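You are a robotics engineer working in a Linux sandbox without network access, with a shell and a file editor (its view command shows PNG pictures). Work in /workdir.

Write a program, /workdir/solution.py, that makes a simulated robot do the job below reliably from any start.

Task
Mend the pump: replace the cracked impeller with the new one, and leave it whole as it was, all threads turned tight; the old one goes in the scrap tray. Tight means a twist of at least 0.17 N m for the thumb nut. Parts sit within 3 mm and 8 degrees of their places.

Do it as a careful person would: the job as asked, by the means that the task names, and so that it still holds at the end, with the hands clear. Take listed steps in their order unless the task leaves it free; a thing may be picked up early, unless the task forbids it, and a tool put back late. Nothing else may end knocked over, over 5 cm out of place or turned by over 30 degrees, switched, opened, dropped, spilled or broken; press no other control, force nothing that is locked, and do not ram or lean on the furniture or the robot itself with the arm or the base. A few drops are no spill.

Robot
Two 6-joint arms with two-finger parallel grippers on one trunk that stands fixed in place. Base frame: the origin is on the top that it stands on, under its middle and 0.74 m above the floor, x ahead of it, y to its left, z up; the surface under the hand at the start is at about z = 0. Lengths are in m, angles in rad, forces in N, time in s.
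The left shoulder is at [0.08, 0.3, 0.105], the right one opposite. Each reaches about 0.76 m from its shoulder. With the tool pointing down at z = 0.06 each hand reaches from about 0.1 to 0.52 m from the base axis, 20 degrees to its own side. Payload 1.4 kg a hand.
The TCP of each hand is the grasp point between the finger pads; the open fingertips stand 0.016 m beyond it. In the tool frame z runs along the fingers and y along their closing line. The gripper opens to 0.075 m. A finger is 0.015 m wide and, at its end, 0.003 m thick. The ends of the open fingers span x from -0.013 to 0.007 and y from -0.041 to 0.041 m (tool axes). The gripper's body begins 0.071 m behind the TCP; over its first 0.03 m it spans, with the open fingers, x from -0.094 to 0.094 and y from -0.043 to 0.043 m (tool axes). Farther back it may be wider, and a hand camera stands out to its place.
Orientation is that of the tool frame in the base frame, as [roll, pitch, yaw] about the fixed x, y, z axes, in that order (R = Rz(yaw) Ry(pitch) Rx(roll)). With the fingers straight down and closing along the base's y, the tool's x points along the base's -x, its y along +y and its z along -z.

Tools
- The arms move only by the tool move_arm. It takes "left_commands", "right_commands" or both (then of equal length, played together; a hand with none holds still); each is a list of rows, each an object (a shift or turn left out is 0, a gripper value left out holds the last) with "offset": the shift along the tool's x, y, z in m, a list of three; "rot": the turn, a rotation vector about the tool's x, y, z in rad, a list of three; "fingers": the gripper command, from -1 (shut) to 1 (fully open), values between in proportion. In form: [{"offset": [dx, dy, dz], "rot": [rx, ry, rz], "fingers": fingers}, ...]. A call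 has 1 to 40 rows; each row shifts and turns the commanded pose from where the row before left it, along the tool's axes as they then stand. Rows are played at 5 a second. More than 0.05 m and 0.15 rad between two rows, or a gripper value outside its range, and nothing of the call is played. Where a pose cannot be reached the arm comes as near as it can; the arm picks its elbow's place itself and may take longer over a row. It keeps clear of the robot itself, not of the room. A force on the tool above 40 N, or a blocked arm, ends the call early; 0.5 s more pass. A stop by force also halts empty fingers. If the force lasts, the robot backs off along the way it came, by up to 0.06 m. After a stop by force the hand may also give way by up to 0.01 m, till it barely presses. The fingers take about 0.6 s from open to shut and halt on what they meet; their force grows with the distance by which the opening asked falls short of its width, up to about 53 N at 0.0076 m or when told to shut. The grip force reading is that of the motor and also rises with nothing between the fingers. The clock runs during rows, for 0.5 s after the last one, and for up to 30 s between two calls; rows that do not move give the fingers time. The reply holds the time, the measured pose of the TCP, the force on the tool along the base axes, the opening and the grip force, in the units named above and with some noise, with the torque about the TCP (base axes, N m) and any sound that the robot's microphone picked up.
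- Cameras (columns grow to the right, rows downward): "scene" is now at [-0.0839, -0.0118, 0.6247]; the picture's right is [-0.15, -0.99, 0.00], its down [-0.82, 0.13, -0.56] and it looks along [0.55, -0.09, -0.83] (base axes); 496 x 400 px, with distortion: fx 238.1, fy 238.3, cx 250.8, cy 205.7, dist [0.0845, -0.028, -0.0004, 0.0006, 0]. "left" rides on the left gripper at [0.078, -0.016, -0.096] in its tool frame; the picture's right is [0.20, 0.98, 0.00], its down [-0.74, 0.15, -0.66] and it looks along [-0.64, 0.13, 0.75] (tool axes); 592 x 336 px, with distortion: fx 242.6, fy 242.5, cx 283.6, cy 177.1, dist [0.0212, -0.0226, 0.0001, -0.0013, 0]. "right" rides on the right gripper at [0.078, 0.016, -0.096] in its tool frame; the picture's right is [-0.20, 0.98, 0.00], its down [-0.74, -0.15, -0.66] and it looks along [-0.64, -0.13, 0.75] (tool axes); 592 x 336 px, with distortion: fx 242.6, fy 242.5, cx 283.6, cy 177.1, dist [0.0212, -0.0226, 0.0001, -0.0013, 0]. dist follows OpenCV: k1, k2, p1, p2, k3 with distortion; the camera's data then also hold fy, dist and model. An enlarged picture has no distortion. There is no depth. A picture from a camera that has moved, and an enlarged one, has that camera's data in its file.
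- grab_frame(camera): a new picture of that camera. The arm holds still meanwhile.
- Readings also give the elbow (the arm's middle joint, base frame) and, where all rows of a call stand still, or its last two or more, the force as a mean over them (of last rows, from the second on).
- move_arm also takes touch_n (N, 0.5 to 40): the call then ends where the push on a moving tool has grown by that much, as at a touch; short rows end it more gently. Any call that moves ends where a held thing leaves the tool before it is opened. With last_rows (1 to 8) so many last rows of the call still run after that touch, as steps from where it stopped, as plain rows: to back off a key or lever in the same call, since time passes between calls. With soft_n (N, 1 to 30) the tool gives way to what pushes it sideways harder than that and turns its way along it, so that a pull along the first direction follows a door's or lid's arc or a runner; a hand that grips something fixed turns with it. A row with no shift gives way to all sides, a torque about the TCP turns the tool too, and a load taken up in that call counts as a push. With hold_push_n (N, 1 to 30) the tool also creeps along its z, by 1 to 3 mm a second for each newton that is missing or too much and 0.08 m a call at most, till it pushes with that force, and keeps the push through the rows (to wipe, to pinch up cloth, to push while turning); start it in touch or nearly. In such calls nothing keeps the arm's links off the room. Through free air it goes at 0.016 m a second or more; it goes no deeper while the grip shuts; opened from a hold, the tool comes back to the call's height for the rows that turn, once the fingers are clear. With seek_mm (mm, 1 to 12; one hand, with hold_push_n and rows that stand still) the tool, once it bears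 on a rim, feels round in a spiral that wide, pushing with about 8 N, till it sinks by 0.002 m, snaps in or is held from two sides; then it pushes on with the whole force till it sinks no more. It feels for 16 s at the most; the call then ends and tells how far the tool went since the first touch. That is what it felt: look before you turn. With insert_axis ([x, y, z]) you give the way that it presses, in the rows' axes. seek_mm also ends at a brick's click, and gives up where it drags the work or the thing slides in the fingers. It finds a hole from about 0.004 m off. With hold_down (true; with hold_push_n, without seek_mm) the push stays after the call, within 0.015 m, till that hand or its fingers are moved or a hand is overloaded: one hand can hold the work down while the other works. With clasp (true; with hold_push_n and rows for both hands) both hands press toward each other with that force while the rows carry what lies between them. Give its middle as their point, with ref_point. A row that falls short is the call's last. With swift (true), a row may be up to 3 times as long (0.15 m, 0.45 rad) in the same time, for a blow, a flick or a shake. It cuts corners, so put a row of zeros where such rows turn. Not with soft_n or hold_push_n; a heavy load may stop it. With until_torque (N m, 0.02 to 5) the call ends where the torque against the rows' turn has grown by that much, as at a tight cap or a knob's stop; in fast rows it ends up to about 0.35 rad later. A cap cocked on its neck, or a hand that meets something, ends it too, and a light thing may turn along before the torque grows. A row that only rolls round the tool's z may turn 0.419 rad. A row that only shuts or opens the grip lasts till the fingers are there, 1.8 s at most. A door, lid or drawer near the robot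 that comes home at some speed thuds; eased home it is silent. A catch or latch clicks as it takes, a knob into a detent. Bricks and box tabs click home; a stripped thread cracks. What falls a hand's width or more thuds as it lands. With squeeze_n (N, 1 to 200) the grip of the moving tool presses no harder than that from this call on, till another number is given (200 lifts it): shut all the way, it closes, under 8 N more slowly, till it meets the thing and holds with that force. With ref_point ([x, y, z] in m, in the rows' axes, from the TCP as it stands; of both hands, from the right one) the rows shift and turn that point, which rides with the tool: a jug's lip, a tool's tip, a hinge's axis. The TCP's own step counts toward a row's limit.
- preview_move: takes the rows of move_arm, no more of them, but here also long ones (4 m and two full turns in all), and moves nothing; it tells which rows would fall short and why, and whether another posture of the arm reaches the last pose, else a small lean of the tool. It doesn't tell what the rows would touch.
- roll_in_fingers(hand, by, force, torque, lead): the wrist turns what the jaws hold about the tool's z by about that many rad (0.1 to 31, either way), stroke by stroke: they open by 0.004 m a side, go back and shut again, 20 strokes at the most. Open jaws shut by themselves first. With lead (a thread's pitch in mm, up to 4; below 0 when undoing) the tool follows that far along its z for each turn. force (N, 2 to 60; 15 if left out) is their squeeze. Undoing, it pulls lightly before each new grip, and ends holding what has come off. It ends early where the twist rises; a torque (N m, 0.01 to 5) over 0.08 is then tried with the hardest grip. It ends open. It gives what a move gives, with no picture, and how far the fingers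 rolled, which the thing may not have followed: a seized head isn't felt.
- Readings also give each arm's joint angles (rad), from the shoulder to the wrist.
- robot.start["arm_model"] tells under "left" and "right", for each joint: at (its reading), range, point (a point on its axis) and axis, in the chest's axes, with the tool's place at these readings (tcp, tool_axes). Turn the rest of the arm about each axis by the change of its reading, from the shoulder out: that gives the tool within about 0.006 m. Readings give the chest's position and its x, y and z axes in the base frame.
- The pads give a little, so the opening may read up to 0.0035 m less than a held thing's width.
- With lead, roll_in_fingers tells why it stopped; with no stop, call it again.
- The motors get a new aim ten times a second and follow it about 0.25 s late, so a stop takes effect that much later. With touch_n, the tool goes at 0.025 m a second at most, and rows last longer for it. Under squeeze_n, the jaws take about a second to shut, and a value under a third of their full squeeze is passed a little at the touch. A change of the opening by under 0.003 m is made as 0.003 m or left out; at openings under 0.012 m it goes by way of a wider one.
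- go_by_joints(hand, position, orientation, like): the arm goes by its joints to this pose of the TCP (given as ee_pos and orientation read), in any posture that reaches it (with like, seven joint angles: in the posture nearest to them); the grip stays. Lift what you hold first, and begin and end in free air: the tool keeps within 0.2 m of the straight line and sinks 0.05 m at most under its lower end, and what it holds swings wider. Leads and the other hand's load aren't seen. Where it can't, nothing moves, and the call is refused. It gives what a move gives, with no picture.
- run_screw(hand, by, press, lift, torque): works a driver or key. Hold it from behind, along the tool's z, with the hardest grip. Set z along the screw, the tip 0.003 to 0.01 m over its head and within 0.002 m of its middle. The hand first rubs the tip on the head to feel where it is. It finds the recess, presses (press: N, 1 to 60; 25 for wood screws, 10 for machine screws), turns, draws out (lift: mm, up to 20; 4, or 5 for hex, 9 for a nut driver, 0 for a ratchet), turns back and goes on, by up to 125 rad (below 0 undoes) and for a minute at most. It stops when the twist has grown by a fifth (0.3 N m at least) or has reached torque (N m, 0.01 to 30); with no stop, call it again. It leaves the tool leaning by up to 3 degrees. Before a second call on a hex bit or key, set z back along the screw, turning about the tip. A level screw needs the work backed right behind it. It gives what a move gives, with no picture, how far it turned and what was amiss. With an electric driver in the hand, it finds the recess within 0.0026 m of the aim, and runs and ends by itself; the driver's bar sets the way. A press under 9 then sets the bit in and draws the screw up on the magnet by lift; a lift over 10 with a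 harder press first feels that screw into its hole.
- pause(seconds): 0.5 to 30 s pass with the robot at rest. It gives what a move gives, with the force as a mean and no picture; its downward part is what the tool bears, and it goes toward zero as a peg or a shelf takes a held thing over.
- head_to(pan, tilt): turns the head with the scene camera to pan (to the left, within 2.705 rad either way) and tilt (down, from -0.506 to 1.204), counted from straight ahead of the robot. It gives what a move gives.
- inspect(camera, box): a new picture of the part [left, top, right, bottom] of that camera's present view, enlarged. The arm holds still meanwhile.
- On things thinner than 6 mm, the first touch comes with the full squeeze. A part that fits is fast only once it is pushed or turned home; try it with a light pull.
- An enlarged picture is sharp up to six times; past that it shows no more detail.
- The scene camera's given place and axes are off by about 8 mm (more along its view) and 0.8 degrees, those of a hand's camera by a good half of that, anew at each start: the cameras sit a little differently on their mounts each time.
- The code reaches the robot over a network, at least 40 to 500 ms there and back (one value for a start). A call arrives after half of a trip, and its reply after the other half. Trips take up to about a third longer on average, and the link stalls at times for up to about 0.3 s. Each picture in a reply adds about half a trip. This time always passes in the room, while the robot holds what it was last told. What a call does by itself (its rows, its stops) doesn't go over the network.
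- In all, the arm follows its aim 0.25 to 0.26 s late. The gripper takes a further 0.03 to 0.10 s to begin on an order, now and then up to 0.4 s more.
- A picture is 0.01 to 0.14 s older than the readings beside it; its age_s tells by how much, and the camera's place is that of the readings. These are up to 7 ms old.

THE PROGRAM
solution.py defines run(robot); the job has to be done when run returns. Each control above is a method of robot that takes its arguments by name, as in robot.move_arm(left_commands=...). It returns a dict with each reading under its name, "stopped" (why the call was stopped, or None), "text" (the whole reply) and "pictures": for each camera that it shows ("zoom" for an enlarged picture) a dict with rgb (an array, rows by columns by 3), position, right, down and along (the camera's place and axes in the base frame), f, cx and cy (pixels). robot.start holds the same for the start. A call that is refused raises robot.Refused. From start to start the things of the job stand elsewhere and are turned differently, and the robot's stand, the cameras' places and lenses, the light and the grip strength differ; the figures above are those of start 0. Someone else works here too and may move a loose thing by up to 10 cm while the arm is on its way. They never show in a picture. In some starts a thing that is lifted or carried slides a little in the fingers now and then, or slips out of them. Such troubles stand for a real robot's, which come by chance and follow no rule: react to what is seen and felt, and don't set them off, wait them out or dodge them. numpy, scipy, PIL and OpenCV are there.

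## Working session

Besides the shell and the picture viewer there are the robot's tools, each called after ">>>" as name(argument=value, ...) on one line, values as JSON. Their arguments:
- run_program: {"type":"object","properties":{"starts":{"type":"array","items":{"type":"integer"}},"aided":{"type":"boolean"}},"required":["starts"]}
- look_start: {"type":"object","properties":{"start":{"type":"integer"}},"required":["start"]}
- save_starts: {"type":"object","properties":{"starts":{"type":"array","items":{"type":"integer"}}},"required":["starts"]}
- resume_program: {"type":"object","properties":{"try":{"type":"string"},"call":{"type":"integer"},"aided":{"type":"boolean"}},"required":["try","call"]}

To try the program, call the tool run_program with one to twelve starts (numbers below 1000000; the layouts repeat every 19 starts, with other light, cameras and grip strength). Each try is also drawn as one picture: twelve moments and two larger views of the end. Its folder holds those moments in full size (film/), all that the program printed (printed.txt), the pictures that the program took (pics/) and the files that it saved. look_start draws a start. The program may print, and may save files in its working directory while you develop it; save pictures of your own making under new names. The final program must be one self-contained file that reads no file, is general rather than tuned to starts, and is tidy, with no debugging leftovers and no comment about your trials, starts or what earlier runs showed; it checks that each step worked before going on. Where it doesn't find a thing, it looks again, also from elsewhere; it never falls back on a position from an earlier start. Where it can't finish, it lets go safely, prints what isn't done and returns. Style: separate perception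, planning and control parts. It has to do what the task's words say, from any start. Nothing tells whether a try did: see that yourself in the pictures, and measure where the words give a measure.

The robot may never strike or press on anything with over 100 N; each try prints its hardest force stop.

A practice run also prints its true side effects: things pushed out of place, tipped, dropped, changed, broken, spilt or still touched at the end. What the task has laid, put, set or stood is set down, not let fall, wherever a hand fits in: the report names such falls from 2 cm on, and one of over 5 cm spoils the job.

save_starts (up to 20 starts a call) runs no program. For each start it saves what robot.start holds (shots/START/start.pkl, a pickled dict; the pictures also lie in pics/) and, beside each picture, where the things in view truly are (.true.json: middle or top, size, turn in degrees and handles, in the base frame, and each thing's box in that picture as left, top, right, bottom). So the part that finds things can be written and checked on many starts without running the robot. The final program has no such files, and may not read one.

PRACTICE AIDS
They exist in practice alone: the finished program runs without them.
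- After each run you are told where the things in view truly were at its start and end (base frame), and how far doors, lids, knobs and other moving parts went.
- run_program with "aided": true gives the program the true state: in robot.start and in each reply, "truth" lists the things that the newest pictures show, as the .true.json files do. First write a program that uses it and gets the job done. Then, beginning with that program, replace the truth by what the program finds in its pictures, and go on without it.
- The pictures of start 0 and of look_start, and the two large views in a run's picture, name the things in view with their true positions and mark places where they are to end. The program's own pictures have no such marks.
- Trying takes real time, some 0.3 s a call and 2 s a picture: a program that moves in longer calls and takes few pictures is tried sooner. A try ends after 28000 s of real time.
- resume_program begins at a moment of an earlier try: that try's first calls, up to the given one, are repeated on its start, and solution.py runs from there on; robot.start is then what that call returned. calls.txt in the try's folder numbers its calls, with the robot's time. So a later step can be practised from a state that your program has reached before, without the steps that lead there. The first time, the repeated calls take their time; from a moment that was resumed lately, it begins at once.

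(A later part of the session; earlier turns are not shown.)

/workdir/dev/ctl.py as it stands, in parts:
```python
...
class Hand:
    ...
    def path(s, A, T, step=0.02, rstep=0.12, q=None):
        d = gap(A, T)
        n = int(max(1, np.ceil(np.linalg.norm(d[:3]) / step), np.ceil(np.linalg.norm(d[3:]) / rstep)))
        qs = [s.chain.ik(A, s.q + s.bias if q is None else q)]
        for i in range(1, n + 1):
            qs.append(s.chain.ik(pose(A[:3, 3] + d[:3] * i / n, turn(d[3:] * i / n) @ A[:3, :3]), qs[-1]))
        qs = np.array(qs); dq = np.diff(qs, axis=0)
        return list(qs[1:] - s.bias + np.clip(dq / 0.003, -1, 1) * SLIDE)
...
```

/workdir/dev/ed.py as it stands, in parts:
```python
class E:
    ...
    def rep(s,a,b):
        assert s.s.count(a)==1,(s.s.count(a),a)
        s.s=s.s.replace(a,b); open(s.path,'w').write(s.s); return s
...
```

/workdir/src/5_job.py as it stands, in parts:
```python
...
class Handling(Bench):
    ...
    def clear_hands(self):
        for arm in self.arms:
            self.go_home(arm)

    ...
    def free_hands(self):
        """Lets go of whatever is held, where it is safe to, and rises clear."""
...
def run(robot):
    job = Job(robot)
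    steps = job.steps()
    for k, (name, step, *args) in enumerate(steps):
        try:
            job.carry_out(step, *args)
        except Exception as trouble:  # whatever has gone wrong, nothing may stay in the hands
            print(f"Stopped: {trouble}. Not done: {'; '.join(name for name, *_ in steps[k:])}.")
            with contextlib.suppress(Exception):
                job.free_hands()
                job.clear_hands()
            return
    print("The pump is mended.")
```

```bash
cd /workdir; python - <<'E'
import sys; sys.path.insert(0,'dev')
from ed import E
e=E('src/5_job.py')
e.rep('''            with contextlib.suppress(Exception):
                job.free_hands()
                job.clear_hands()
''','''            for ending in (job.free_hands, job.clear_hands):
                with contextlib.suppress(Exception):
                    ending()
''')
E
python mk.py; python dev/lint.py; ./smoke.sh '0' '7 drop=cover inplace=1' '5 move=new miss=9' '3 drop=nut' 2>&1 | tail -30 | cut -c1-220; python mk.py "last=14"
```

```text
once: ['__add__']
2076 lines; >120: 0 >130: 0 max 120
The pump is mended.|0 calls 361 32s clearance 0.0138 approach pick_up fetch lean 1.0 glide move hover mate|
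the cover slipped out of the fingers; trying again|The pump is mended.|7 calls 379 33s clearance 0.0139 approach pick_up fetch lean 1.2 glide move hover mate|
the thumb nut 1 slipped out of the fingers; trying again|The pump is mended.|3 calls 359 35s clearance 0.0145 mate install fit_new lean 1.3 glide move hover mate|
the new impeller is no longer where it stood; trying again|The pump is mended.|5 calls 373 37s clearance 0.0138 approach pick_up fetch lean 1.2 glide move hover mate|
```

>>> run_program(starts=[132,133,134,135,136,137,138,139,140,141,142,143], aided=true)

```text
start 132: the program ran to its end; ended at 1032 s after 555 calls; force stops 0; side effects: none; picture: runs/038_start132/film.png
truly, at the start (base frame, m): new impeller middle [0.206, 0.244, 0.019], turned -118.0 degrees; pump cover middle [0.33, 0.052, 0.085], turned -90.0 degrees; thumb nut middle [0.371, 0.052, 0.084], turned -90.0 degrees; thumb nut middle [0.309, 0.088, 0.084], turned -90.0 degrees; thumb nut middle [0.31, 0.016, 0.084], turned -90.0 degrees; scrap top [0.29, -0.127, 0.004], turned -117.0 degrees; pump leaflet middle [0.515, 0.11, 0.133], turned -88.0 degrees; scrap tray middle [0.29, -0.127, 0.014], turned -117.0 degrees
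truly, at the end (base frame, m): pump cover middle [0.33, 0.052, 0.085], turned -90.0 degrees; thumb nut middle [0.371, 0.052, 0.084], turned 7.0 degrees; thumb nut middle [0.31, 0.088, 0.084], turned 6.0 degrees; thumb nut middle [0.31, 0.016, 0.084], turned 4.0 degrees; cracked impeller middle [0.29, -0.127, 0.023], turned 0.0 degrees; scrap top [0.291, -0.128, 0.004], turned -117.0 degrees; pump leaflet middle [0.515, 0.11, 0.133], turned -88.0 degrees; scrap tray middle [0.291, -0.128, 0.014], turned -117.0 degrees

start 133: the program ran to its end; ended at 977 s after 563 calls; force stops 0; side effects: none; picture: runs/038_start133/film.png
truly, at the start (base frame, m): new impeller middle [0.19, 0.096, 0.019], turned 63.0 degrees; pump cover middle [0.33, -0.048, 0.085], turned -90.0 degrees; thumb nut middle [0.371, -0.048, 0.084], turned -90.0 degrees; thumb nut middle [0.309, -0.012, 0.084], turned -90.0 degrees; thumb nut middle [0.31, -0.084, 0.084], turned -90.0 degrees; scrap top [0.282, -0.261, 0.004], turned -67.0 degrees; scrap tray middle [0.282, -0.261, 0.014], turned -67.0 degrees; pump leaflet middle [0.601, -0.173, 0.133], turned -90.0 degrees
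truly, at the end (base frame, m): pump cover middle [0.329, -0.048, 0.085], turned -90.0 degrees; thumb nut middle [0.371, -0.048, 0.084], turned 9.0 degrees; thumb nut middle [0.31, -0.012, 0.084], turned -7.0 degrees; thumb nut middle [0.31, -0.084, 0.084], turned 5.0 degrees; cracked impeller middle [0.282, -0.262, 0.023], turned -58.0 degrees; scrap top [0.282, -0.261, 0.004], turned -67.0 degrees; scrap tray middle [0.282, -0.261, 0.014], turned -67.0 degrees; pump leaflet middle [0.601, -0.173, 0.133], turned -90.0 degrees

start 134: the program ran to its end; ended at 926 s after 576 calls; force stops 0; side effects: none; picture: runs/038_start134/film.png
truly, at the start (base frame, m): new impeller middle [0.302, 0.117, 0.019], turned -180.0 degrees; pump cover middle [0.28, -0.048, 0.085], turned -90.0 degrees; thumb nut middle [0.321, -0.048, 0.084], turned -90.0 degrees; thumb nut middle [0.259, -0.012, 0.084], turned -90.0 degrees; thumb nut middle [0.26, -0.084, 0.084], turned -90.0 degrees; scrap top [0.192, -0.225, 0.004], turned -115.0 degrees; scrap tray middle [0.192, -0.225, 0.014], turned -115.0 degrees; pump leaflet middle [0.554, -0.077, 0.133], turned -98.0 degrees
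truly, at the end (base frame, m): pump cover middle [0.28, -0.048, 0.085], turned -90.0 degrees; thumb nut middle [0.321, -0.048, 0.084], turned 14.0 degrees; thumb nut middle [0.259, -0.012, 0.084], turned 2.0 degrees; thumb nut middle [0.26, -0.084, 0.084], turned 20.0 degrees; cracked impeller middle [0.192, -0.225, 0.023], turned -175.0 degrees; scrap top [0.192, -0.225, 0.004], turned -115.0 degrees; scrap tray middle [0.192, -0.225, 0.014], turned -115.0 degrees; pump leaflet middle [0.554, -0.077, 0.133], turned -98.0 degrees

start 135: the program ran to its end; ended at 991 s after 561 calls; force stops 0; side effects: none; picture: runs/038_start135/film.png
truly, at the start (base frame, m): new impeller middle [0.173, 0.142, 0.019], turned -7.0 degrees; pump cover middle [0.33, 0.052, 0.085], turned -90.0 degrees; thumb nut middle [0.371, 0.052, 0.084], turned -90.0 degrees; thumb nut middle [0.309, 0.088, 0.084], turned -90.0 degrees; thumb nut middle [0.31, 0.016, 0.084], turned -90.0 degrees; scrap top [0.28, -0.129, 0.004], turned -96.0 degrees; scrap tray middle [0.28, -0.129, 0.014], turned -96.0 degrees; pump leaflet middle [0.605, 0.144, 0.133], turned -91.0 degrees
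truly, at the end (base frame, m): pump cover middle [0.33, 0.052, 0.085], turned -90.0 degrees; thumb nut middle [0.371, 0.052, 0.084], turned -104.0 degrees; thumb nut middle [0.31, 0.088, 0.084], turned 1.0 degrees; thumb nut middle [0.31, 0.016, 0.084], turned 29.0 degrees; cracked impeller middle [0.279, -0.128, 0.023], turned 141.0 degrees; scrap top [0.28, -0.129, 0.004], turned -96.0 degrees; scrap tray middle [0.28, -0.129, 0.014], turned -96.0 degrees; pump leaflet middle [0.605, 0.144, 0.133], turned -91.0 degrees

start 136: the program ran to its end; ended at 898 s after 538 calls; force stops 0; side effects: none; picture: runs/038_start136/film.png
truly, at the start (base frame, m): new impeller middle [0.23, 0.26, 0.019], turned -157.0 degrees; pump cover middle [0.23, 0.052, 0.085], turned -90.0 degrees; thumb nut middle [0.271, 0.052, 0.084], turned -90.0 degrees; thumb nut middle [0.209, 0.088, 0.084], turned -90.0 degrees; thumb nut middle [0.21, 0.016, 0.084], turned -90.0 degrees; scrap top [0.251, -0.146, 0.004], turned -105.0 degrees; scrap tray middle [0.251, -0.146, 0.014], turned -105.0 degrees; pump leaflet middle [0.488, -0.061, 0.133], turned -102.0 degrees
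truly, at the end (base frame, m): pump cover middle [0.23, 0.052, 0.085], turned -90.0 degrees; thumb nut middle [0.271, 0.052, 0.084], turned 21.0 degrees; thumb nut middle [0.21, 0.088, 0.084], turned 10.0 degrees; thumb nut middle [0.21, 0.016, 0.084], turned 4.0 degrees; cracked impeller middle [0.252, -0.145, 0.023], turned -6.0 degrees; scrap top [0.251, -0.146, 0.004], turned -105.0 degrees; scrap tray middle [0.251, -0.146, 0.014], turned -105.0 degrees; pump leaflet middle [0.488, -0.061, 0.133], turned -102.0 degrees

start 137: the program ran to its end; ended at 995 s after 531 calls; force stops 0; side effects: none; picture: runs/038_start137/film.png
truly, at the start (base frame, m): new impeller middle [0.166, 0.135, 0.019], turned 4.0 degrees; pump cover middle [0.28, 0.052, 0.085], turned -90.0 degrees; thumb nut middle [0.321, 0.052, 0.084], turned -90.0 degrees; thumb nut middle [0.259, 0.088, 0.084], turned -90.0 degrees; thumb nut middle [0.26, 0.016, 0.084], turned -90.0 degrees; scrap top [0.16, -0.083, 0.004], turned -127.0 degrees; pump leaflet middle [0.494, -0.005, 0.133], turned -78.0 degrees; scrap tray middle [0.16, -0.083, 0.014], turned -127.0 degrees
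truly, at the end (base frame, m): pump cover middle [0.279, 0.052, 0.085], turned -90.0 degrees; thumb nut middle [0.321, 0.052, 0.084], turned -9.0 degrees; thumb nut middle [0.26, 0.088, 0.084], turned -13.0 degrees; thumb nut middle [0.26, 0.016, 0.084], turned 1.0 degrees; cracked impeller middle [0.16, -0.084, 0.023], turned -117.0 degrees; scrap top [0.16, -0.083, 0.004], turned -127.0 degrees; pump leaflet middle [0.494, -0.005, 0.133], turned -78.0 degrees; scrap tray middle [0.16, -0.083, 0.014], turned -127.0 degrees

start 138: the program ran to its end; ended at 962 s after 603 calls; force stops 0; side effects: none; picture: runs/038_start138/film.png
truly, at the start (base frame, m): new impeller middle [0.296, 0.134, 0.019], turned 179.0 degrees; pump cover middle [0.28, -0.048, 0.085], turned -90.0 degrees; thumb nut middle [0.321, -0.048, 0.084], turned -90.0 degrees; thumb nut middle [0.259, -0.012, 0.084], turned -90.0 degrees; thumb nut middle [0.26, -0.084, 0.084], turned -90.0 degrees; scrap top [0.229, -0.256, 0.004], turned -64.0 degrees; pump leaflet middle [0.509, -0.126, 0.133], turned -78.0 degrees; scrap tray middle [0.229, -0.256, 0.014], turned -64.0 degrees
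truly, at the end (base frame, m): pump cover middle [0.28, -0.047, 0.085], turned -90.0 degrees; thumb nut middle [0.321, -0.048, 0.084], turned 3.0 degrees; thumb nut middle [0.26, -0.012, 0.084], turned -58.0 degrees; thumb nut middle [0.26, -0.084, 0.084], turned 7.0 degrees; cracked impeller middle [0.227, -0.256, 0.023], turned -178.0 degrees; scrap top [0.229, -0.256, 0.004], turned -64.0 degrees; pump leaflet middle [0.509, -0.126, 0.133], turned -78.0 degrees; scrap tray middle [0.229, -0.256, 0.014], turned -64.0 degrees
the thumb nut 2 is no longer where it stood; trying again

start 139: the program ran to its end; ended at 390 s after 262 calls; force stops 37, the hardest at 44 N; side effects: ip nut0 is still touched; picture: runs/038_start139/film.png
truly, at the start (base frame, m): new impeller middle [0.22, 0.118, 0.019], turned -64.0 degrees; pump cover middle [0.33, 0.002, 0.085], turned -90.0 degrees; thumb nut middle [0.371, 0.002, 0.084], turned -90.0 degrees; thumb nut middle [0.309, 0.038, 0.084], turned -90.0 degrees; thumb nut middle [0.31, -0.034, 0.084], turned -90.0 degrees; scrap top [0.271, -0.19, 0.004], turned -59.0 degrees; scrap tray middle [0.271, -0.19, 0.014], turned -59.0 degrees; pump leaflet middle [0.566, 0.015, 0.133], turned -99.0 degrees
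truly, at the end (base frame, m): new impeller middle [0.22, 0.118, 0.019], turned -64.0 degrees; pump cover middle [0.33, 0.002, 0.085], turned -90.0 degrees; thumb nut middle [0.371, 0.002, 0.09], turned -171.0 degrees; thumb nut middle [0.309, 0.038, 0.084], turned -90.0 degrees; thumb nut middle [0.309, -0.034, 0.084], turned -90.0 degrees; scrap top [0.271, -0.19, 0.004], turned -59.0 degrees; pump leaflet middle [0.566, 0.015, 0.133], turned -99.0 degrees; scrap tray middle [0.271, -0.19, 0.014], turned -59.0 degrees
the thumb nut 1 slipped out of the fingers; trying again
the thumb nut 1 slipped out of the fingers; trying again
the thumb nut 1 slipped out of the fingers; trying again
the thumb nut 1 slipped out of the fingers; trying again
the thumb nut 1 slipped out of the fingers; trying again
the thumb nut 1 slipped out of the fingers; trying again
the thumb nut 1 slipped out of the fingers; trying again
step 1 py", line 2120, in play
    try: return _play(s, *a, **k)
                ~~~~~^^^^^^^^^^^^
  File "solution.py", line 1101, in play
    raise Lost(part, self, "slipped out of the fingers")
<run_path>.Lost: the thumb nut 1 slipped out of the fingers

start 140: the program ran to its end; ended at 952 s after 548 calls; force stops 0; side effects: none; picture: runs/038_start140/film.png
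truly, at the start (base frame, m): new impeller middle [0.34, 0.152, 0.019], turned -116.0 degrees; pump cover middle [0.28, -0.048, 0.085], turned -90.0 degrees; thumb nut middle [0.321, -0.048, 0.084], turned -90.0 degrees; thumb nut middle [0.259, -0.012, 0.084], turned -90.0 degrees; thumb nut middle [0.26, -0.084, 0.084], turned -90.0 degrees; scrap top [0.28, -0.272, 0.004], turned -99.0 degrees; scrap tray middle [0.28, -0.272, 0.014], turned -99.0 degrees; pump leaflet middle [0.485, -0.172, 0.133], turned -100.0 degrees
truly, at the end (base frame, m): new impeller middle [0.28, -0.048, 0.07], turned -29.0 degrees; pump cover middle [0.28, -0.049, 0.085], turned -90.0 degrees; thumb nut middle [0.321, -0.048, 0.084], turned 10.0 degrees; thumb nut middle [0.259, -0.012, 0.084], turned 10.0 degrees; thumb nut middle [0.26, -0.084, 0.084], turned 9.0 degrees; cracked impeller middle [0.281, -0.274, 0.023], turned -132.0 degrees; scrap top [0.28, -0.272, 0.004], turned -99.0 degrees; scrap tray middle [0.28, -0.272, 0.014], turned -99.0 degrees; pump leaflet middle [0.485, -0.172, 0.133], turned -100.0 degrees

start 141: the program ran to its end; ended at 1157 s after 666 calls; force stops 0; side effects: none; picture: runs/038_start141/film.png
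truly, at the start (base frame, m): new impeller middle [0.25, 0.2, 0.019], turned 31.0 degrees; pump cover middle [0.33, 0.052, 0.085], turned -90.0 degrees; thumb nut middle [0.371, 0.052, 0.084], turned -90.0 degrees; thumb nut middle [0.309, 0.088, 0.084], turned -90.0 degrees; thumb nut middle [0.31, 0.016, 0.084], turned -90.0 degrees; scrap top [0.309, -0.185, 0.004], turned -105.0 degrees; scrap tray middle [0.309, -0.185, 0.014], turned -105.0 degrees; pump leaflet middle [0.521, -0.073, 0.133], turned -96.0 degrees
truly, at the end (base frame, m): pump cover middle [0.331, 0.053, 0.085], turned 30.0 degrees; thumb nut middle [0.371, 0.052, 0.084], turned 12.0 degrees; thumb nut middle [0.309, 0.088, 0.084], turned 6.0 degrees; thumb nut middle [0.309, 0.016, 0.084], turned 38.0 degrees; cracked impeller middle [0.309, -0.186, 0.023], turned 134.0 degrees; scrap top [0.309, -0.185, 0.004], turned -105.0 degrees; scrap tray middle [0.309, -0.185, 0.014], turned -105.0 degrees; pump leaflet middle [0.521, -0.073, 0.133], turned -96.0 degrees
the cover slipped out of the fingers; trying again
the cover slipped out of the fingers; trying again

start 142: the program ran to its end; ended at 961 s after 547 calls; force stops 0; side effects: none; picture: runs/038_start142/film.png
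truly, at the start (base frame, m): new impeller middle [0.359, 0.207, 0.019], turned 80.0 degrees; pump cover middle [0.28, 0.052, 0.085], turned -90.0 degrees; thumb nut middle [0.321, 0.052, 0.084], turned -90.0 degrees; thumb nut middle [0.259, 0.088, 0.084], turned -90.0 degrees; thumb nut middle [0.26, 0.016, 0.084], turned -90.0 degrees; scrap top [0.144, -0.093, 0.004], turned -101.0 degrees; pump leaflet middle [0.568, 0.093, 0.133], turned -88.0 degrees; scrap tray middle [0.144, -0.093, 0.014], turned -101.0 degrees
truly, at the end (base frame, m): new impeller middle [0.28, 0.052, 0.069], turned 90.0 degrees; pump cover middle [0.279, 0.052, 0.085], turned -90.0 degrees; thumb nut middle [0.321, 0.052, 0.084], turned 10.0 degrees; thumb nut middle [0.26, 0.088, 0.084], turned 3.0 degrees; thumb nut middle [0.26, 0.016, 0.084], turned 4.0 degrees; cracked impeller middle [0.144, -0.094, 0.023], turned -120.0 degrees; scrap top [0.144, -0.093, 0.004], turned -101.0 degrees; pump leaflet middle [0.568, 0.093, 0.133], turned -88.0 degrees; scrap tray middle [0.144, -0.093, 0.014], turned -101.0 degrees

start 143: the program ran to its end; ended at 1197 s after 774 calls; force stops 0; side effects: none; picture: runs/038_start143/film.png
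truly, at the start (base frame, m): new impeller middle [0.287, 0.192, 0.019], turned 144.0 degrees; pump cover middle [0.33, 0.052, 0.085], turned -90.0 degrees; thumb nut middle [0.371, 0.052, 0.084], turned -90.0 degrees; thumb nut middle [0.309, 0.088, 0.084], turned -90.0 degrees; thumb nut middle [0.31, 0.016, 0.084], turned -90.0 degrees; scrap top [0.23, -0.159, 0.004], turned -67.0 degrees; pump leaflet middle [0.523, 0.147, 0.133], turned -94.0 degrees; scrap tray middle [0.23, -0.159, 0.014], turned -67.0 degrees
truly, at the end (base frame, m): pump cover middle [0.331, 0.052, 0.085], turned -90.0 degrees; thumb nut middle [0.216, 0.039, 0.008], turned -118.0 degrees; thumb nut middle [0.217, 0.114, 0.008], turned -132.0 degrees; thumb nut middle [0.257, -0.048, 0.012], turned -126.0 degrees; scrap top [0.23, -0.159, 0.004], turned -67.0 degrees; scrap tray middle [0.23, -0.159, 0.014], turned -67.0 degrees; pump leaflet middle [0.531, 0.146, 0.133], turned -92.0 degrees
the thumb nut 3 slipped out of the fingers; trying again
the thumb nut 3 could not be picked up; trying again
the thumb nut 3 could not be picked up; trying again
the thumb nut 3 is no longer where it stood; trying again
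the thumb nut 3 is no longer where it stood; trying again
the thumb nut 3 could not be picked up; trying again
the thumb nut 3 is seen where it cannot be gripped; trying again
step 3   File "solution.py", line 1667, in pick_up
    goal = self.approach(arm, part, extra)
  File "solution.py", line 1660, in approach
    raise Lost(part, arm, "is no longer where it stood")
<run_path>.Lost: the thumb nut 3 is no longer where it stood
```

```bash
cd /workdir; cat lg.sh; grep -n -m12 '!!' runs/038_start139/log.txt | cut -c1-330; N=$(grep -n -m1 '!!' runs/038_start139/log.txt | cut -d: -f1); sed -n "$((N-14)),$((N+10))p" runs/038_start139/log.txt | cut -c1-260
```

```text
#!/bin/bash
# lg.sh run from to : compact log (L=1 keeps the lag)
sed -n "${2:-1},${3:-99999}p" runs/$1/log.txt | sed -E 's/<<module>//; s/<_run_code//; s/ bias .*//; s/  +/ /g; s/\[ /[/g; s/,//g; s/^([0-9]+ [0-9]+ . [a-z_]+<[a-z_]+)<[a-z_]+/\1/' | if [ -z "$L" ]; then sed -E 's/lag \[[^]]*\] //'; else cat; fi | cut -c1-${W:-190}
42:!! 27 move_arm stopped in row 6 (right hand): the force on the tool passed its limit at 40 N (the readings are from after the stop); the commanded pose is now the measured one stopped in row 6 (right hand): the force on the tool passed its limit at 40 N (the readings are from after the stop); the commanded pose is now the mea
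50:!! 32 move_arm stopped in row 7 (right hand): the force on the tool passed its limit at 40 N (the readings are from after the stop); the commanded pose is now the measured one stopped in row 7 (right hand): the force on the tool passed its limit at 40 N (the readings are from after the stop); the commanded pose is now the mea
56:!! 36 move_arm stopped in row 6 (right hand): the force on the tool passed its limit at 40 N (the readings are from after the stop); the commanded pose is now the measured one stopped in row 6 (right hand): the force on the tool passed its limit at 40 N (the readings are from after the stop); the commanded pose is now the mea
62:!! 40 move_arm stopped in row 6 (right hand): the force on the tool passed its limit at 40 N (the readings are from after the stop); the commanded pose is now the measured one stopped in row 6 (right hand): the force on the tool passed its limit at 40 N (the readings are from after the stop); the commanded pose is now the mea
67:!! 44 move_arm stopped in row 6 (right hand): the force on the tool passed its limit at 40 N (the readings are from after the stop); the commanded pose is now the measured one stopped in row 6 (right hand): the force on the tool passed its limit at 40 N (the readings are from after the stop); the commanded pose is now the mea
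76:!! 49 move_arm stopped in row 6 (right hand): the force on the tool passed its limit at 40 N (the readings are from after the stop); the commanded pose is now the measured one stopped in row 6 (right hand): the force on the tool passed its limit at 40 N (the readings are from after the stop); the commanded pose is now the mea
81:!! 53 move_arm stopped in row 6 (right hand): the force on the tool passed its limit at 40 N (the readings are from after the stop); the commanded pose is now the measured one stopped in row 6 (right hand): the force on the tool passed its limit at 40 N (the readings are from after the stop); the commanded pose is now the mea
86:!! 57 move_arm stopped in row 7 (right hand): the force on the tool passed its limit at 40 N (the readings are from after the stop); the commanded pose is now the measured one stopped in row 7 (right hand): the force on the tool passed its limit at 40 N (the readings are from after the stop); the commanded pose is now the mea
91:!! 61 move_arm stopped in row 6 (right hand): the force on the tool passed its limit at 40 N (the readings are from after the stop); the commanded pose is now the measured one stopped in row 6 (right hand): the force on the tool passed its limit at 40 N (the readings are from after the stop); the commanded pose is now the mea
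100:!! 66 move_arm stopped in row 6 (right hand): the force on the tool passed its limit at 40 N (the readings are from after the stop); the commanded pose is now the measured one stopped in row 6 (right hand): the force on the tool passed its limit at 40 N (the readings are from after the stop); the commanded pose is now the me
106:!! 70 move_arm stopped in row 6 (right hand): the force on the tool passed its limit at 40 N (the readings are from after the stop); the commanded pose is now the measured one stopped in row 6 (right hand): the force on the tool passed its limit at 40 N (the readings are from after the stop); the commanded pose is now the me
112:!! 74 move_arm stopped in row 7 (right hand): the force on the tool passed its limit at 40 N (the readings are from after the stop); the commanded pose is now the measured one stopped in row 7 (right hand): the force on the tool passed its limit at 40 N (the readings are from after the stop); the commanded pose is now the me
FOUND head 10 0.78 [275.8 -190.7 -0.1] lean 0 to 49
   fit 11 recognise<spot<spot 0.93 188 at [224.1 115.8 -0.2] by [8.2 4.5 -0.2] [-0.0 0.1 25.6] 1.7s
FOUND head 11 0.93 [224.1 115.8 -0.2] lean 0 to 16
CHECKPOINT 0 call 20
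=== STEP 1 take off thumb nut 1
22 33 r travel<travel<take_from_pump [372.3 -0.2 115.3] [-0.3 -0.4] roll -2.00 lag [  0 -12   0  -5   4   2] f [2.2, 2.0, 1.3] mz -0.01 w 0.0334
   fit 12 sight_pump<take_from_pump<unscrew 0.69 325 at [334.7 0.7 -0.0] by [1.3 1.0 -0.0] [0.0 -0.3 0.1] 0.1s
   corrected [-0.7 -1.0 -0.2] [-0.0 0.3 -0.1] bias [-0.2 0.3 0.3 3.0 1.8 -0.8] [12.7 -0.4] [0.2]
24 35 r move<grip<take_from_pump [373.9 -1.0 111.7] [-0.3 -0.2] roll -2.00 lag [ -4 -13  10 -11   0  -9] f [2.3, 2.6, 1.2] mz 0.01 w 0.0334
25 36 r move<grip<take_from_pump [373.7 -1.5 99.2] [-0.3 -0.2] roll -2.00 lag [  1 -10   3  -6   1  -2] f [1.5, 1.6, -0.1] mz -0.02 w 0.0334
      T thumb nut (0.31, 0.038, 0.084) -90.0 0
26 38 r shut<close_on<close_on [374.3 -0.9 98.2] [-0.0 -0.1] roll -2.00 lag [-1  1 -5  8 -2 -3] f [-1.1, -0.5, 0.1] mz -0.06 w 0.0215
      T thumb nut (0.371, 0.002, 0.084) 5.0 0
      T thumb nut (0.309, -0.034, 0.084) -90.0 0
!! 27 move_arm stopped in row 6 (right hand): the force on the tool passed its limit at 40 N (the readings are from after the stop); the commanded pose is now the measured one stopped in row 6 (right hand): the force on the tool passed its limit at 40 N (the r
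28 40 r wind<unscrew<<module> [378.3 -0.9 98.4] [2.0 0.8] roll -0.44 lag [ 2  3 -6  3 -5 -2] f [0.7, -0.3, -0.4] mz 0.0 w 0.0211 part [378.9 -0.6 76.2]
29 43 r regrip<unscrew<<module> [374.4 -0.9 99.5] [-0.3 -0.1] roll -1.99 lag [  4 -15  10  -8  -4  15] f [2.7, 1.6, 0.7] mz 0.07 w 0.0342
   fit 13 sight_pump<gauge<regrip 0.71 254 at [333.5 -1.0 0.3] by [0.1 -0.7 0.3] [0.0 -0.0 -0.0] 0.1s
   corrected [-0.1 0.7 -0.3] [-0.0 0.0 0.0] bias [-0.2 0.3 0.3 3.0 1.8 -0.7] [12.9 -0.7] [0.2]
   fit 14 gauge<regrip<unscrew 0.68 64 at [374.6 -0.5 75.9] by [0.1 0.1 -0.3] [-0.0 0.1 -0.0] 0.0s
31 44 r shut<close_on<close_on [374.5 -0.2 97.9] [-0.2 -0.2] roll -2.00 lag [-1  1 -6  6 -3 -5] f [-0.2, -0.2, -0.3] mz -0.01 w 0.0213
      T thumb nut (0.371, 0.002, 0.085) 106.0 0
!! 32 move_arm stopped in row 7 (right hand): the force on the tool passed its limit at 40 N (the readings are from after the stop); the commanded pose is now the measured one stopped in row 7 (right hand): the force on the tool passed its limit at 40 N (the r
      T thumb nut (0.371, 0.002, 0.085) 105.0 0
33 47 r wind<unscrew<<module> [375.4 -0.2 98.8] [1.7 1.1] roll -0.26 lag [ 1 -1  1 -2 -1 -3] f [-1.7, -0.7, 0.1] mz -0.05 w 0.0211 part [376.3 0.4 76.8]
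```

View /workdir/runs/038_start139/film.png

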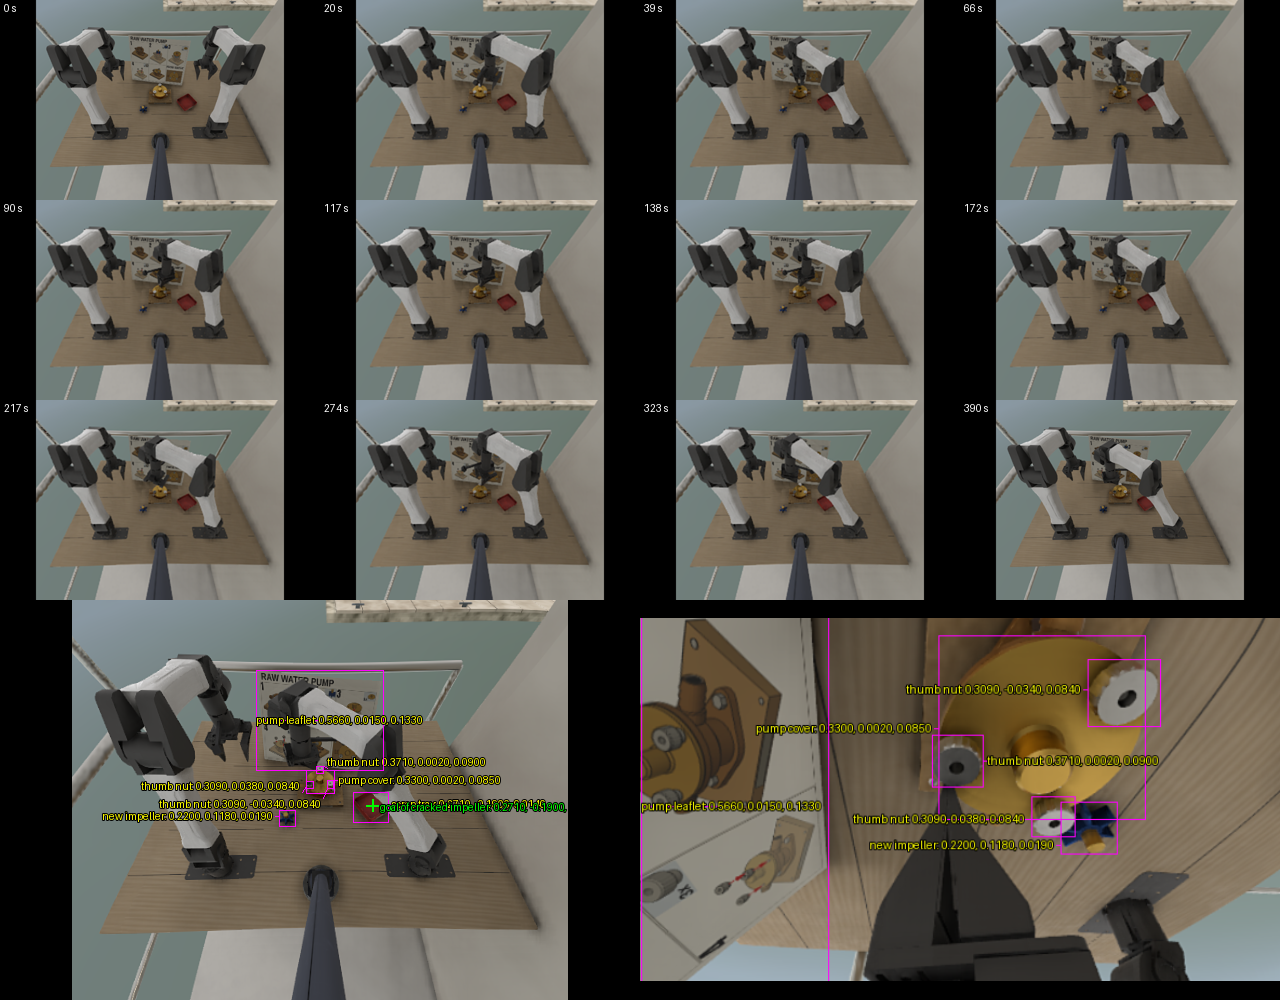

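```bash
cd /workdir; sed -n 26,30p runs/038_start139/calls.txt | cut -c1-1500; cat src/3_planning.py | sed -n 1,150p
```

```text
26 37.6 s move_arm
27 39.5 s move_arm
28 40.4 s go_by_joints
29 42.6 s move_arm
30 42.8 s inspect

# ======================================================================================
# Planning: kinematics, obstacles, grasps and routes
# ======================================================================================

SHOULDER = 1     # the joint that raises and lowers the whole arm
MOST_ROLL = 2.0  # how far the tool may turn either way from pointing away from its arm's foot
ROLLS = np.linspace(-1.9, 1.9, 21)


def leaning(T):
    """Whether a tool pose is meant to lean, rather than to point straight down."""
    return lean(T) < np.pi - 0.15


class Chain:
    """The kinematics of one arm."""

    def __init__(self, model, chest):
        self.joints = [i for i, axis in enumerate(model["axis"]) if np.linalg.norm(axis) > 0.5]
        table = {key: np.array(model[key], float)[self.joints] for key in ("at", "point", "axis", "range")}
        self.rest, self.points, self.axes = table["at"], table["point"], unit(table["axis"])
        self.low, self.high = table["range"].T
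        self.tip = pose(model["tcp"], Rotation.from_matrix(np.array(model["tool_axes"]).T).as_matrix())
        self.root = chest

    def corrected(self, shift, offsets):
        """The same arm with its foot shifted and constant offsets on its joints."""
        chain = copy.copy(self)
        chain.root, chain.rest = shift @ self.root, self.rest - offsets
        return chain

    def carrying(self, grip):
        """The same arm ending in a part that sits at this pose in the tool's frame."""
        chain = copy.copy(self)
        chain.tip = self.tip @ grip
        return chain

    @property
    def foot(self):
        return apply(self.root, self.points[0])

    def pose_and_jacobian(self, q):
        T, axes, points = self.root, [], []
        for axis, point, R in zip(self.axes, self.points, turn(self.axes * (q - self.rest)[:, None])):
            axes.append(T[:3, :3] @ axis)
            points.append(apply(T, point))
            T = T @ pose(point - R @ point, R)
        T = T @ self.tip
        return T, np.r_[np.cross(axes, T[:3, 3] - points).T, np.transpose(axes)]

    def pose(self, q):
        return self.pose_and_jacobian(q)[0]

    def solve(self, goal, seed, margin=0.02):
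        """Joint angles for a pose. At a joint's limit the place is kept and the tool leans."""
        weights = np.array([1, 1, 1, 0.02, 0.02, 0.02])
        low, high = self.low + margin, self.high - margin
        q = np.clip(seed, low, high)
        for _ in range(25):
            T, J = self.pose_and_jacobian(q)
            J, miss, free = J * weights[:, None], gap(T, goal) * weights, np.ones(6)
            for _ in range(2):
                A = J * free
                step = np.linalg.solve(A.T @ A + 1e-7 * np.eye(6), A.T @ miss)
                free = free * ~(((q <= low) & (step < 0)) | ((q >= high) & (step > 0)))
                if free.all():
                    break
            q = np.clip(q + step * min(1, 0.4 / (np.abs(step).max() + 1e-12)), low, high)
            if np.abs(step).max() < 1e-4:
                break
        return q

    def follow(self, poses, seed):
        path = [seed]
        for T in poses:
            path.append(self.solve(T, path[-1]))
        return np.array(path[1:])

    def tool_at(self, position, roll):
        """The tool pointing down at a position, turned by roll from facing away from the foot."""
        return pointing_down(position, heading(position - self.foot) + roll)

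    def roll_of(self, T):
        return wrap(tool_yaw(T) - heading(T[:3, 3] - self.foot))

    def upright(self, T):
        return self.tool_at(T[:3, 3], self.roll_of(T))

    def sweep(self, start, end, pace=0.04, turn_pace=0.35):
        """Tool poses along a straight line, roll and lean changing evenly; the last is the end itself."""
        first, last = (np.r_[T[:3, 3], self.roll_of(T), leaning(T) * gap(np.eye(4), inverse(self.upright(T)) @ T)[3:]]
                       for T in (start, end))
        length, angle = np.linalg.norm((last - first)[:3]), np.linalg.norm((last - first)[3:])
        between = np.linspace(first, last, int(np.ceil(max(length / pace, angle / turn_pace, 1e-3))) + 1)[1:-1]
        return [self.tool_at(at[:3], at[3]) @ turned(at[4:]) for at in between] + [end]


class Block:
    """A box about a pose, its sides rounded out by a radius: a drum where the box has no width."""

    def __init__(self, T, half, radius=0.0):
        self.inward, self.half, self.radius = inverse(T), np.array(half), radius

    @classmethod
    def standing(cls, T, height, half=(0, 0), radius=0.0):
        return cls(T @ pose(height / 2 * UP), (*half, height / 2), radius)

    def distance(self, points):
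        beyond = np.abs(apply(self.inward, points)) - self.half
        aside = np.linalg.norm(beyond[..., :2].clip(0), axis=-1) + beyond[..., :2].max(-1).clip(None, 0) - self.radius
        return np.hypot(aside.clip(0), beyond[..., 2].clip(0)) + np.maximum(aside, beyond[..., 2]).clip(None, 0)


def clearance(points, blocks):
    return min([block.distance(points).min() for block in blocks] + [1.0])


def hand_points(opening):
    """Points over the fingers, the gripper's body and its camera, in the tool's frame."""
    points = []
    for z in np.linspace(0.016, -0.068, 8):
        depth = 0.016 - z
        thickness = 0.0024 + 0.18 * depth + 0.2 * max(depth - 0.028, 0)
        across = np.linspace(0.007, finger_flank(z), 3)
        points += [(x, side * (opening / 2 + y), z) for x in across for side in (1, -1) for y in (0, thickness)]
    points += [(x, side * (opening / 2 + y), -0.046) for x in (-0.066, -0.03) for side in (1, -1) for y in (0, 0.024)]
    points += itertools.product(np.linspace(-0.094, 0.105, 11), np.linspace(-0.043, 0.043, 5), (-0.071, -0.11))
    points += itertools.product((-0.094, 0.0), (-0.05, 0.05), (-0.15, -0.2))
    return np.array(points)


def lean_needed(chain, T):
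    """How far the tool must depart from a pose to get there, in rad; a missed place counts heavily."""
    miss = gap(chain.pose(chain.solve(T, ready_angles(chain, T), margin=0.04)), T)
    return np.linalg.norm(miss[3:]) + 50 * np.linalg.norm(miss[:3])


def ready_angles(chain, T):
    """A seed for solving: the arm's starting posture, swung and rolled toward a pose."""
    q = (chain.low + chain.high) / 2
    q[1:5] = 0.44, 1.3, 1.4, 1.565
    q[0] = heading(T[:3, 3] - chain.foot) * np.sign(chain.axes[0, 2])
    q[5] = chain.roll_of(T) * np.sign(chain.axes[5, 2])
    return q


def grasp_cost(chain, T, rise, points, blocks):
    """How bad it is to work at a tool pose and draw back from it: out of reach, or close to things."""
    room = min(clearance(apply(backed(T, length), points), blocks) for length in (0, rise))
```

```bash
cd /workdir; sed -n 1,58p src/harness.py | cut -c1-200
```

```text
# ---------------------------------------------------------------- development harness
import pickle, traceback, time, sys
np.set_printoptions(precision=4, suppress=True, linewidth=200)
PICS = []; SEEN = set(); DROP = {}
def log(*a):
    with open('log.txt', 'a') as f: _print(*a, file=f)
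_print = print
def print(*a): log('PRINT', *a); _print(*a)
def mm(v): return '[' + ' '.join('%.1f' % (1000 * x) for x in v) + ']'
def dg(v): return '[' + ' '.join('%.1f' % np.degrees(x) for x in v) + ']'
class Counted:
    def __init__(s, robot, n=0): s.robot, s.n, s.start, s.Refused, s.last = robot, n, robot.start, robot.Refused, robot.start
    def __getattr__(s, k):
        if k.startswith('__'): raise AttributeError(k)
        def f(**kw):
            s.n += 1
            drop = k == 'move_arm' and DROP.pop('now', None)
            if drop:
                key = [x for x in kw if x.endswith('_commands')][0]; rows = [dict(x) for x in kw[key]]
                i = int(drop[0] * len(rows)); log('   EMULATED DROP row', i, 'of', len(rows))
                rows = (rows + [{}] * 4)[:i + 5]; rows = [dict(x) for x in rows] + [{}, {}]
                rows[i]['fingers'] = 2 * (drop[1] + 0.008) / 0.075 - 1; rows[i + 3]['fingers'] = -1.0; kw[key] = rows
            r = getattr(s.robot, k)(**kw)
            if drop: r['stopped'] = 'emulated'
            if 'time_s' in r and 'left_ee_pos' in r: s.last = r
            if r.get('truth'):
                s.truth = r['truth']
                for t in s.truth:
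                    if 'centre' not in t or t['name'] == 'scrap': continue
                    key = (t['name'], tuple(t['centre']), t['yaw'], t.get('tilt'))
                    if key not in SEEN: SEEN.add(key); log('      T', *key)
            extra = [l for l in r['text'].split('\n') if not l.startswith(('left_', 'right_', 'chest', 'head', 'time_s', 'left joints', 'right joints')) and 'so far' not in l]
            if k in ('move_arm', 'go_by_joints') and (r.get('stopped') or extra): log('!!', s.n, k, r.get('stopped'), *extra)
            return r
        return f
def caller(depth=2):
    names = []; f = sys._getframe(depth)
    while f and len(names) < 3:
        if f.f_code.co_name not in ('wrapper', 'glide', '<listcomp>', 'run', '<lambda>', 'drive', 'measure', 'carry_out', '<genexpr>'): names.append(f.f_code.co_name)
        f = f.f_back
    return '<'.join(names)
_play = Arm.play
def play(s, *a, **k):
    try: return _play(s, *a, **k)
    finally:
        T = s.pose; r = s.robot.last; P = T @ s.holds.grip if s.holds else None
        log(s.robot.n, '%.0f' % r['time_s'], s.side[0], caller(), mm(T[:3, 3]), dg(T[:2, 2]), 'roll %.2f' % s.chain.roll_of(T), 'lag', ((s.sent - s.q) * 1000).round().astype(int),
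            'f', r[s.side + '_wrist_force'], 'mz', r[s.side + '_wrist_torque'][2], 'w', s.opening, *(['part', mm(P[:3, 3])] if s.holds else []))
Arm.play = play
_locate = locate
def locate(view, shape, guess, *a, **k):
    t = time.time(); fit = _locate(view, shape, guess, *a, **k); d = gap(guess, fit.pose)
    log('   fit', len(PICS), caller(), '%.2f' % fit.support, fit.count, 'at', mm(fit.pose[:3, 3]), 'by', mm(d[:3]), dg(d[3:]), '%.1fs' % (time.time() - t))
    v = copy.copy(view); v.channels = None; v.rgb = cv2.imencode('.png', view.rgb)[1]; v.covered = cv2.imencode('.png', view.covered)[1]
    PICS.append(dict(loose=1, view=v.__dict__, edges=shape.edges.tobytes(), posts=shape.posts, solids=shape.solids, guess=guess, a=a, k=k, fit=fit.pose, support=fit.support, count=fit.count, tag=calle
    return fit
_correct = Arm.correct
```

```bash
cd /workdir; sed -n 150,225p src/3_planning.py; ./lg.sh 038_start139 14 34 | cut -c1-170 | grep -v ' T '
```

```text
    room = min(clearance(apply(backed(T, length), points), blocks) for length in (0, rise))
    unreached = lean_needed(chain, T) + 0.3 * lean_needed(chain, backed(T, rise))
    cramped = 200 * max(0.02 - room, 0) ** 2 / 0.02 + 1000 * max(0.004 - room, 0) + 50 * (room < -0.006)
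    return 100 * unreached + cramped + 10 * (abs(chain.roll_of(T)) > MOST_ROLL + 0.01)


def best_pose(chain, choices, rise, points, blocks, extra=lambda T: 0.0):
    """The best among some tool poses, and its cost."""
    costs = [grasp_cost(chain, T, rise, points, blocks) + extra(T) + 0.05 * abs(chain.roll_of(T)) for T in choices]
    return choices[np.argmin(costs)], min(costs)


def best_grasp(chain, position, rise, points, blocks):
    """The best tool pose pointing down at a position, and its cost."""
    return best_pose(chain, [chain.tool_at(position, roll) for roll in ROLLS], rise, points, blocks)


def grasps(chain, part):
    """Tool poses that have the fingers on both sides of a part's waist, however it lies."""
    waist, length = apply(part.pose, part.waist * UP), part.hold_at - part.waist
    yaws, leans = heading(waist - chain.foot) + ROLLS, np.linspace(-part.most_lean, part.most_lean, 7)
    if tipped(part.pose):
        yaws, length = np.r_[yaws, heading(part.pose[:3, 2]) + np.array([0, np.pi])], min(length, 0.0105)
    return [backed(pointing_down(waist, yaw) @ turned([0, angle, 0]), length) for yaw in yaws for angle in leans]


def awkwardness(T, part, blocks):
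    """The cost of a grasp that leans, has to lean to stand the part up, is crosswise or cannot see the part."""
    axis, eye = part.pose[:3, 2] @ T[:3, :3], apply(backed(T, 0.02), (0.078, 0, -0.096))
    hidden = clearance(np.linspace(eye, apply(part.pose, part.waist * UP), 30)[:-3], blocks) < 0.005
    angles = np.pi - lean(T), np.pi - lean(inverse(T) @ part.pose)
    crosswise = 10 * abs(axis[1]) + 20 * (abs(axis[1]) > 0.2)
    return 1.5 * np.square(angles).sum() + (crosswise if tipped(part.pose) else 3 * leaning(T)) + 2 * hidden


def righting(part):
    """The lean of the tool that brings the held part upright, or as near to it as may be."""
    angle = 0 if part.scrap else min(np.pi - lean(part.grip), part.most_lean)
    return turned(unit(np.cross(UP, part.grip[:3, 2])) * angle)


def stroke_range(chain, position, rise, points, blocks):
    """The widest span of roll to turn through at a position; at its ends the tool can rise upright."""
    rolls = np.linspace(-MOST_ROLL, MOST_ROLL, 29)
    poses = [chain.tool_at(position, roll) for roll in rolls]
    passable = [lean_needed(chain, T) < 0.13 and clearance(apply(T, points), blocks) > 0.008 for T in poses]
    spans = [[rolls[k] for k in span if lean_needed(chain, raised(poses[k], rise)) < 0.02]
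             for good, span in itertools.groupby(range(len(rolls)), passable.__getitem__) if good]
    return max([(span[0], span[-1]) for span in spans if span] + [(0, 0)], key=lambda ends: ends[1] - ends[0])


def route(chain, q, goal, points, blocks, margin=0.014):
    """Legs of tool poses that rise, cross over the blocks as low as is safe, and come down on the goal."""
    start = chain.pose(q)
    lowest = max(start[2, 3], goal[2, 3])
    best = None
    for height, bow in itertools.product(lowest + np.arange(0, 0.16, 0.008), (0, 0.05, 0.1)):
        first, last = (chain.tool_at(np.r_[T[:2, 3], height], chain.roll_of(T)) for T in (start, goal))
        middle = (first[:3, 3] + last[:3, 3]) / 2 - (bow, 0, 0)
        middle = chain.tool_at(middle, (chain.roll_of(first) + chain.roll_of(last)) / 2)
        corners = [first, middle, last] if bow else [first, last]
        fine = [T for A, B in zip(corners, corners[1:]) for T in chain.sweep(A, B, 0.01, 0.12)]
        room = clearance(np.array([apply(T, points) for T in [first] + fine]), blocks)
        merit = min(room, margin) - 0.02 * bow - 0.03 * (height - lowest)
        if best is None or merit > best[0]:
            best = merit, corners
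        if room >= margin and not bow:
            break
    ends = [end for end in (start, goal) if not leaning(end)]
    corners = [start] + [T for T in best[1] if all(np.linalg.norm(gap(T, end)[:3]) > 0.003 for end in ends)] + [goal]
    return [chain.sweep(A, B, 0.03, 0.3) for A, B in zip(corners, corners[1:])]

5 8 l travel<travel [305.6 28.9 145.2] [-0.1 0.1] roll 1.33 f [-2.9 1.8 -1.3] mz 0.0 w 0.075
 fit 5 sight_pump<meet_pump<survey 0.73 332 at [322.2 -3.6 3.0] by [-11.3 -3.2 3.0] [-0.7 0.8 -5.1] 0.8s
 corrected [6.5 -0.2 -2.9] [0.7 -0.8 5.1]
 fit 6 sight_pump<meet_pump<survey 0.73 334 at [333.3 -0.3 -0.1] by [-0.1 0.1 -0.1] [-0.0 0.0 0.0] 0.1s
 corrected [0.0 -0.1 0.1] [0.0 -0.0 -0.0]
 fit 7 find_camera<meet_pump<survey 0.86 145 at [400.6 -294.7 128.2] by [2.3 0.7 4.0] [0.5 -0.1 0.1] 0.6s
10 14 l travel<travel [397.0 295.1 120.5] [-0.2 -0.5] roll -0.00 f [0.5 -0.5 1.0] mz 0.01 w 0.075
12 19 r travel<travel [306.0 -30.0 144.8] [-0.1 0.1] roll -1.33 f [-0.1 -1.8 -0.9] mz 0.03 w 0.075
 fit 8 sight_pump<meet_pump<survey 0.69 339 at [330.3 21.7 6.8] by [-3.1 22.0 6.8] [3.7 -1.4 -0.9] 0.7s
 corrected [7.2 -13.3 -3.2] [-3.7 1.4 0.9]
 fit 9 sight_pump<meet_pump<survey 0.71 344 at [333.6 -0.4 -0.2] by [0.2 -0.0 -0.2] [0.0 -0.1 -0.0] 0.2s
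 corrected [-0.0 0.1 0.2] [-0.0 0.1 0.0]
16 24 r travel<travel [397.6 -294.9 124.5] [-0.8 0.6] roll -0.02 f [-0.9 1.5 0.6] mz -0.03 w 0.075
 fit 10 recognise<spot<spot 0.78 80 at [275.8 -190.7 -0.1] by [-6.7 4.3 -0.1] [-0.0 -0.0 -89.0] 1.4s
FOUND head 10 0.78 [275.8 -190.7 -0.1] lean 0 to 49
 fit 11 recognise<spot<spot 0.93 188 at [224.1 115.8 -0.2] by [8.2 4.5 -0.2] [-0.0 0.1 25.6] 1.7s
FOUND head 11 0.93 [224.1 115.8 -0.2] lean 0 to 16
CHECKPOINT 0 call 20
=== STEP 1 take off thumb nut 1
22 33 r travel<travel [372.3 -0.2 115.3] [-0.3 -0.4] roll -2.00 f [2.2 2.0 1.3] mz -0.01 w 0.0334
 fit 12 sight_pump<take_from_pump<unscrew 0.69 325 at [334.7 0.7 -0.0] by [1.3 1.0 -0.0] [0.0 -0.3 0.1] 0.1s
```

>>> save_starts(starts=[139])

```text
shots/139: start.pkl, pics/000_scene.true.json, pics/000_right.true.json, pics/000_left.true.json
```

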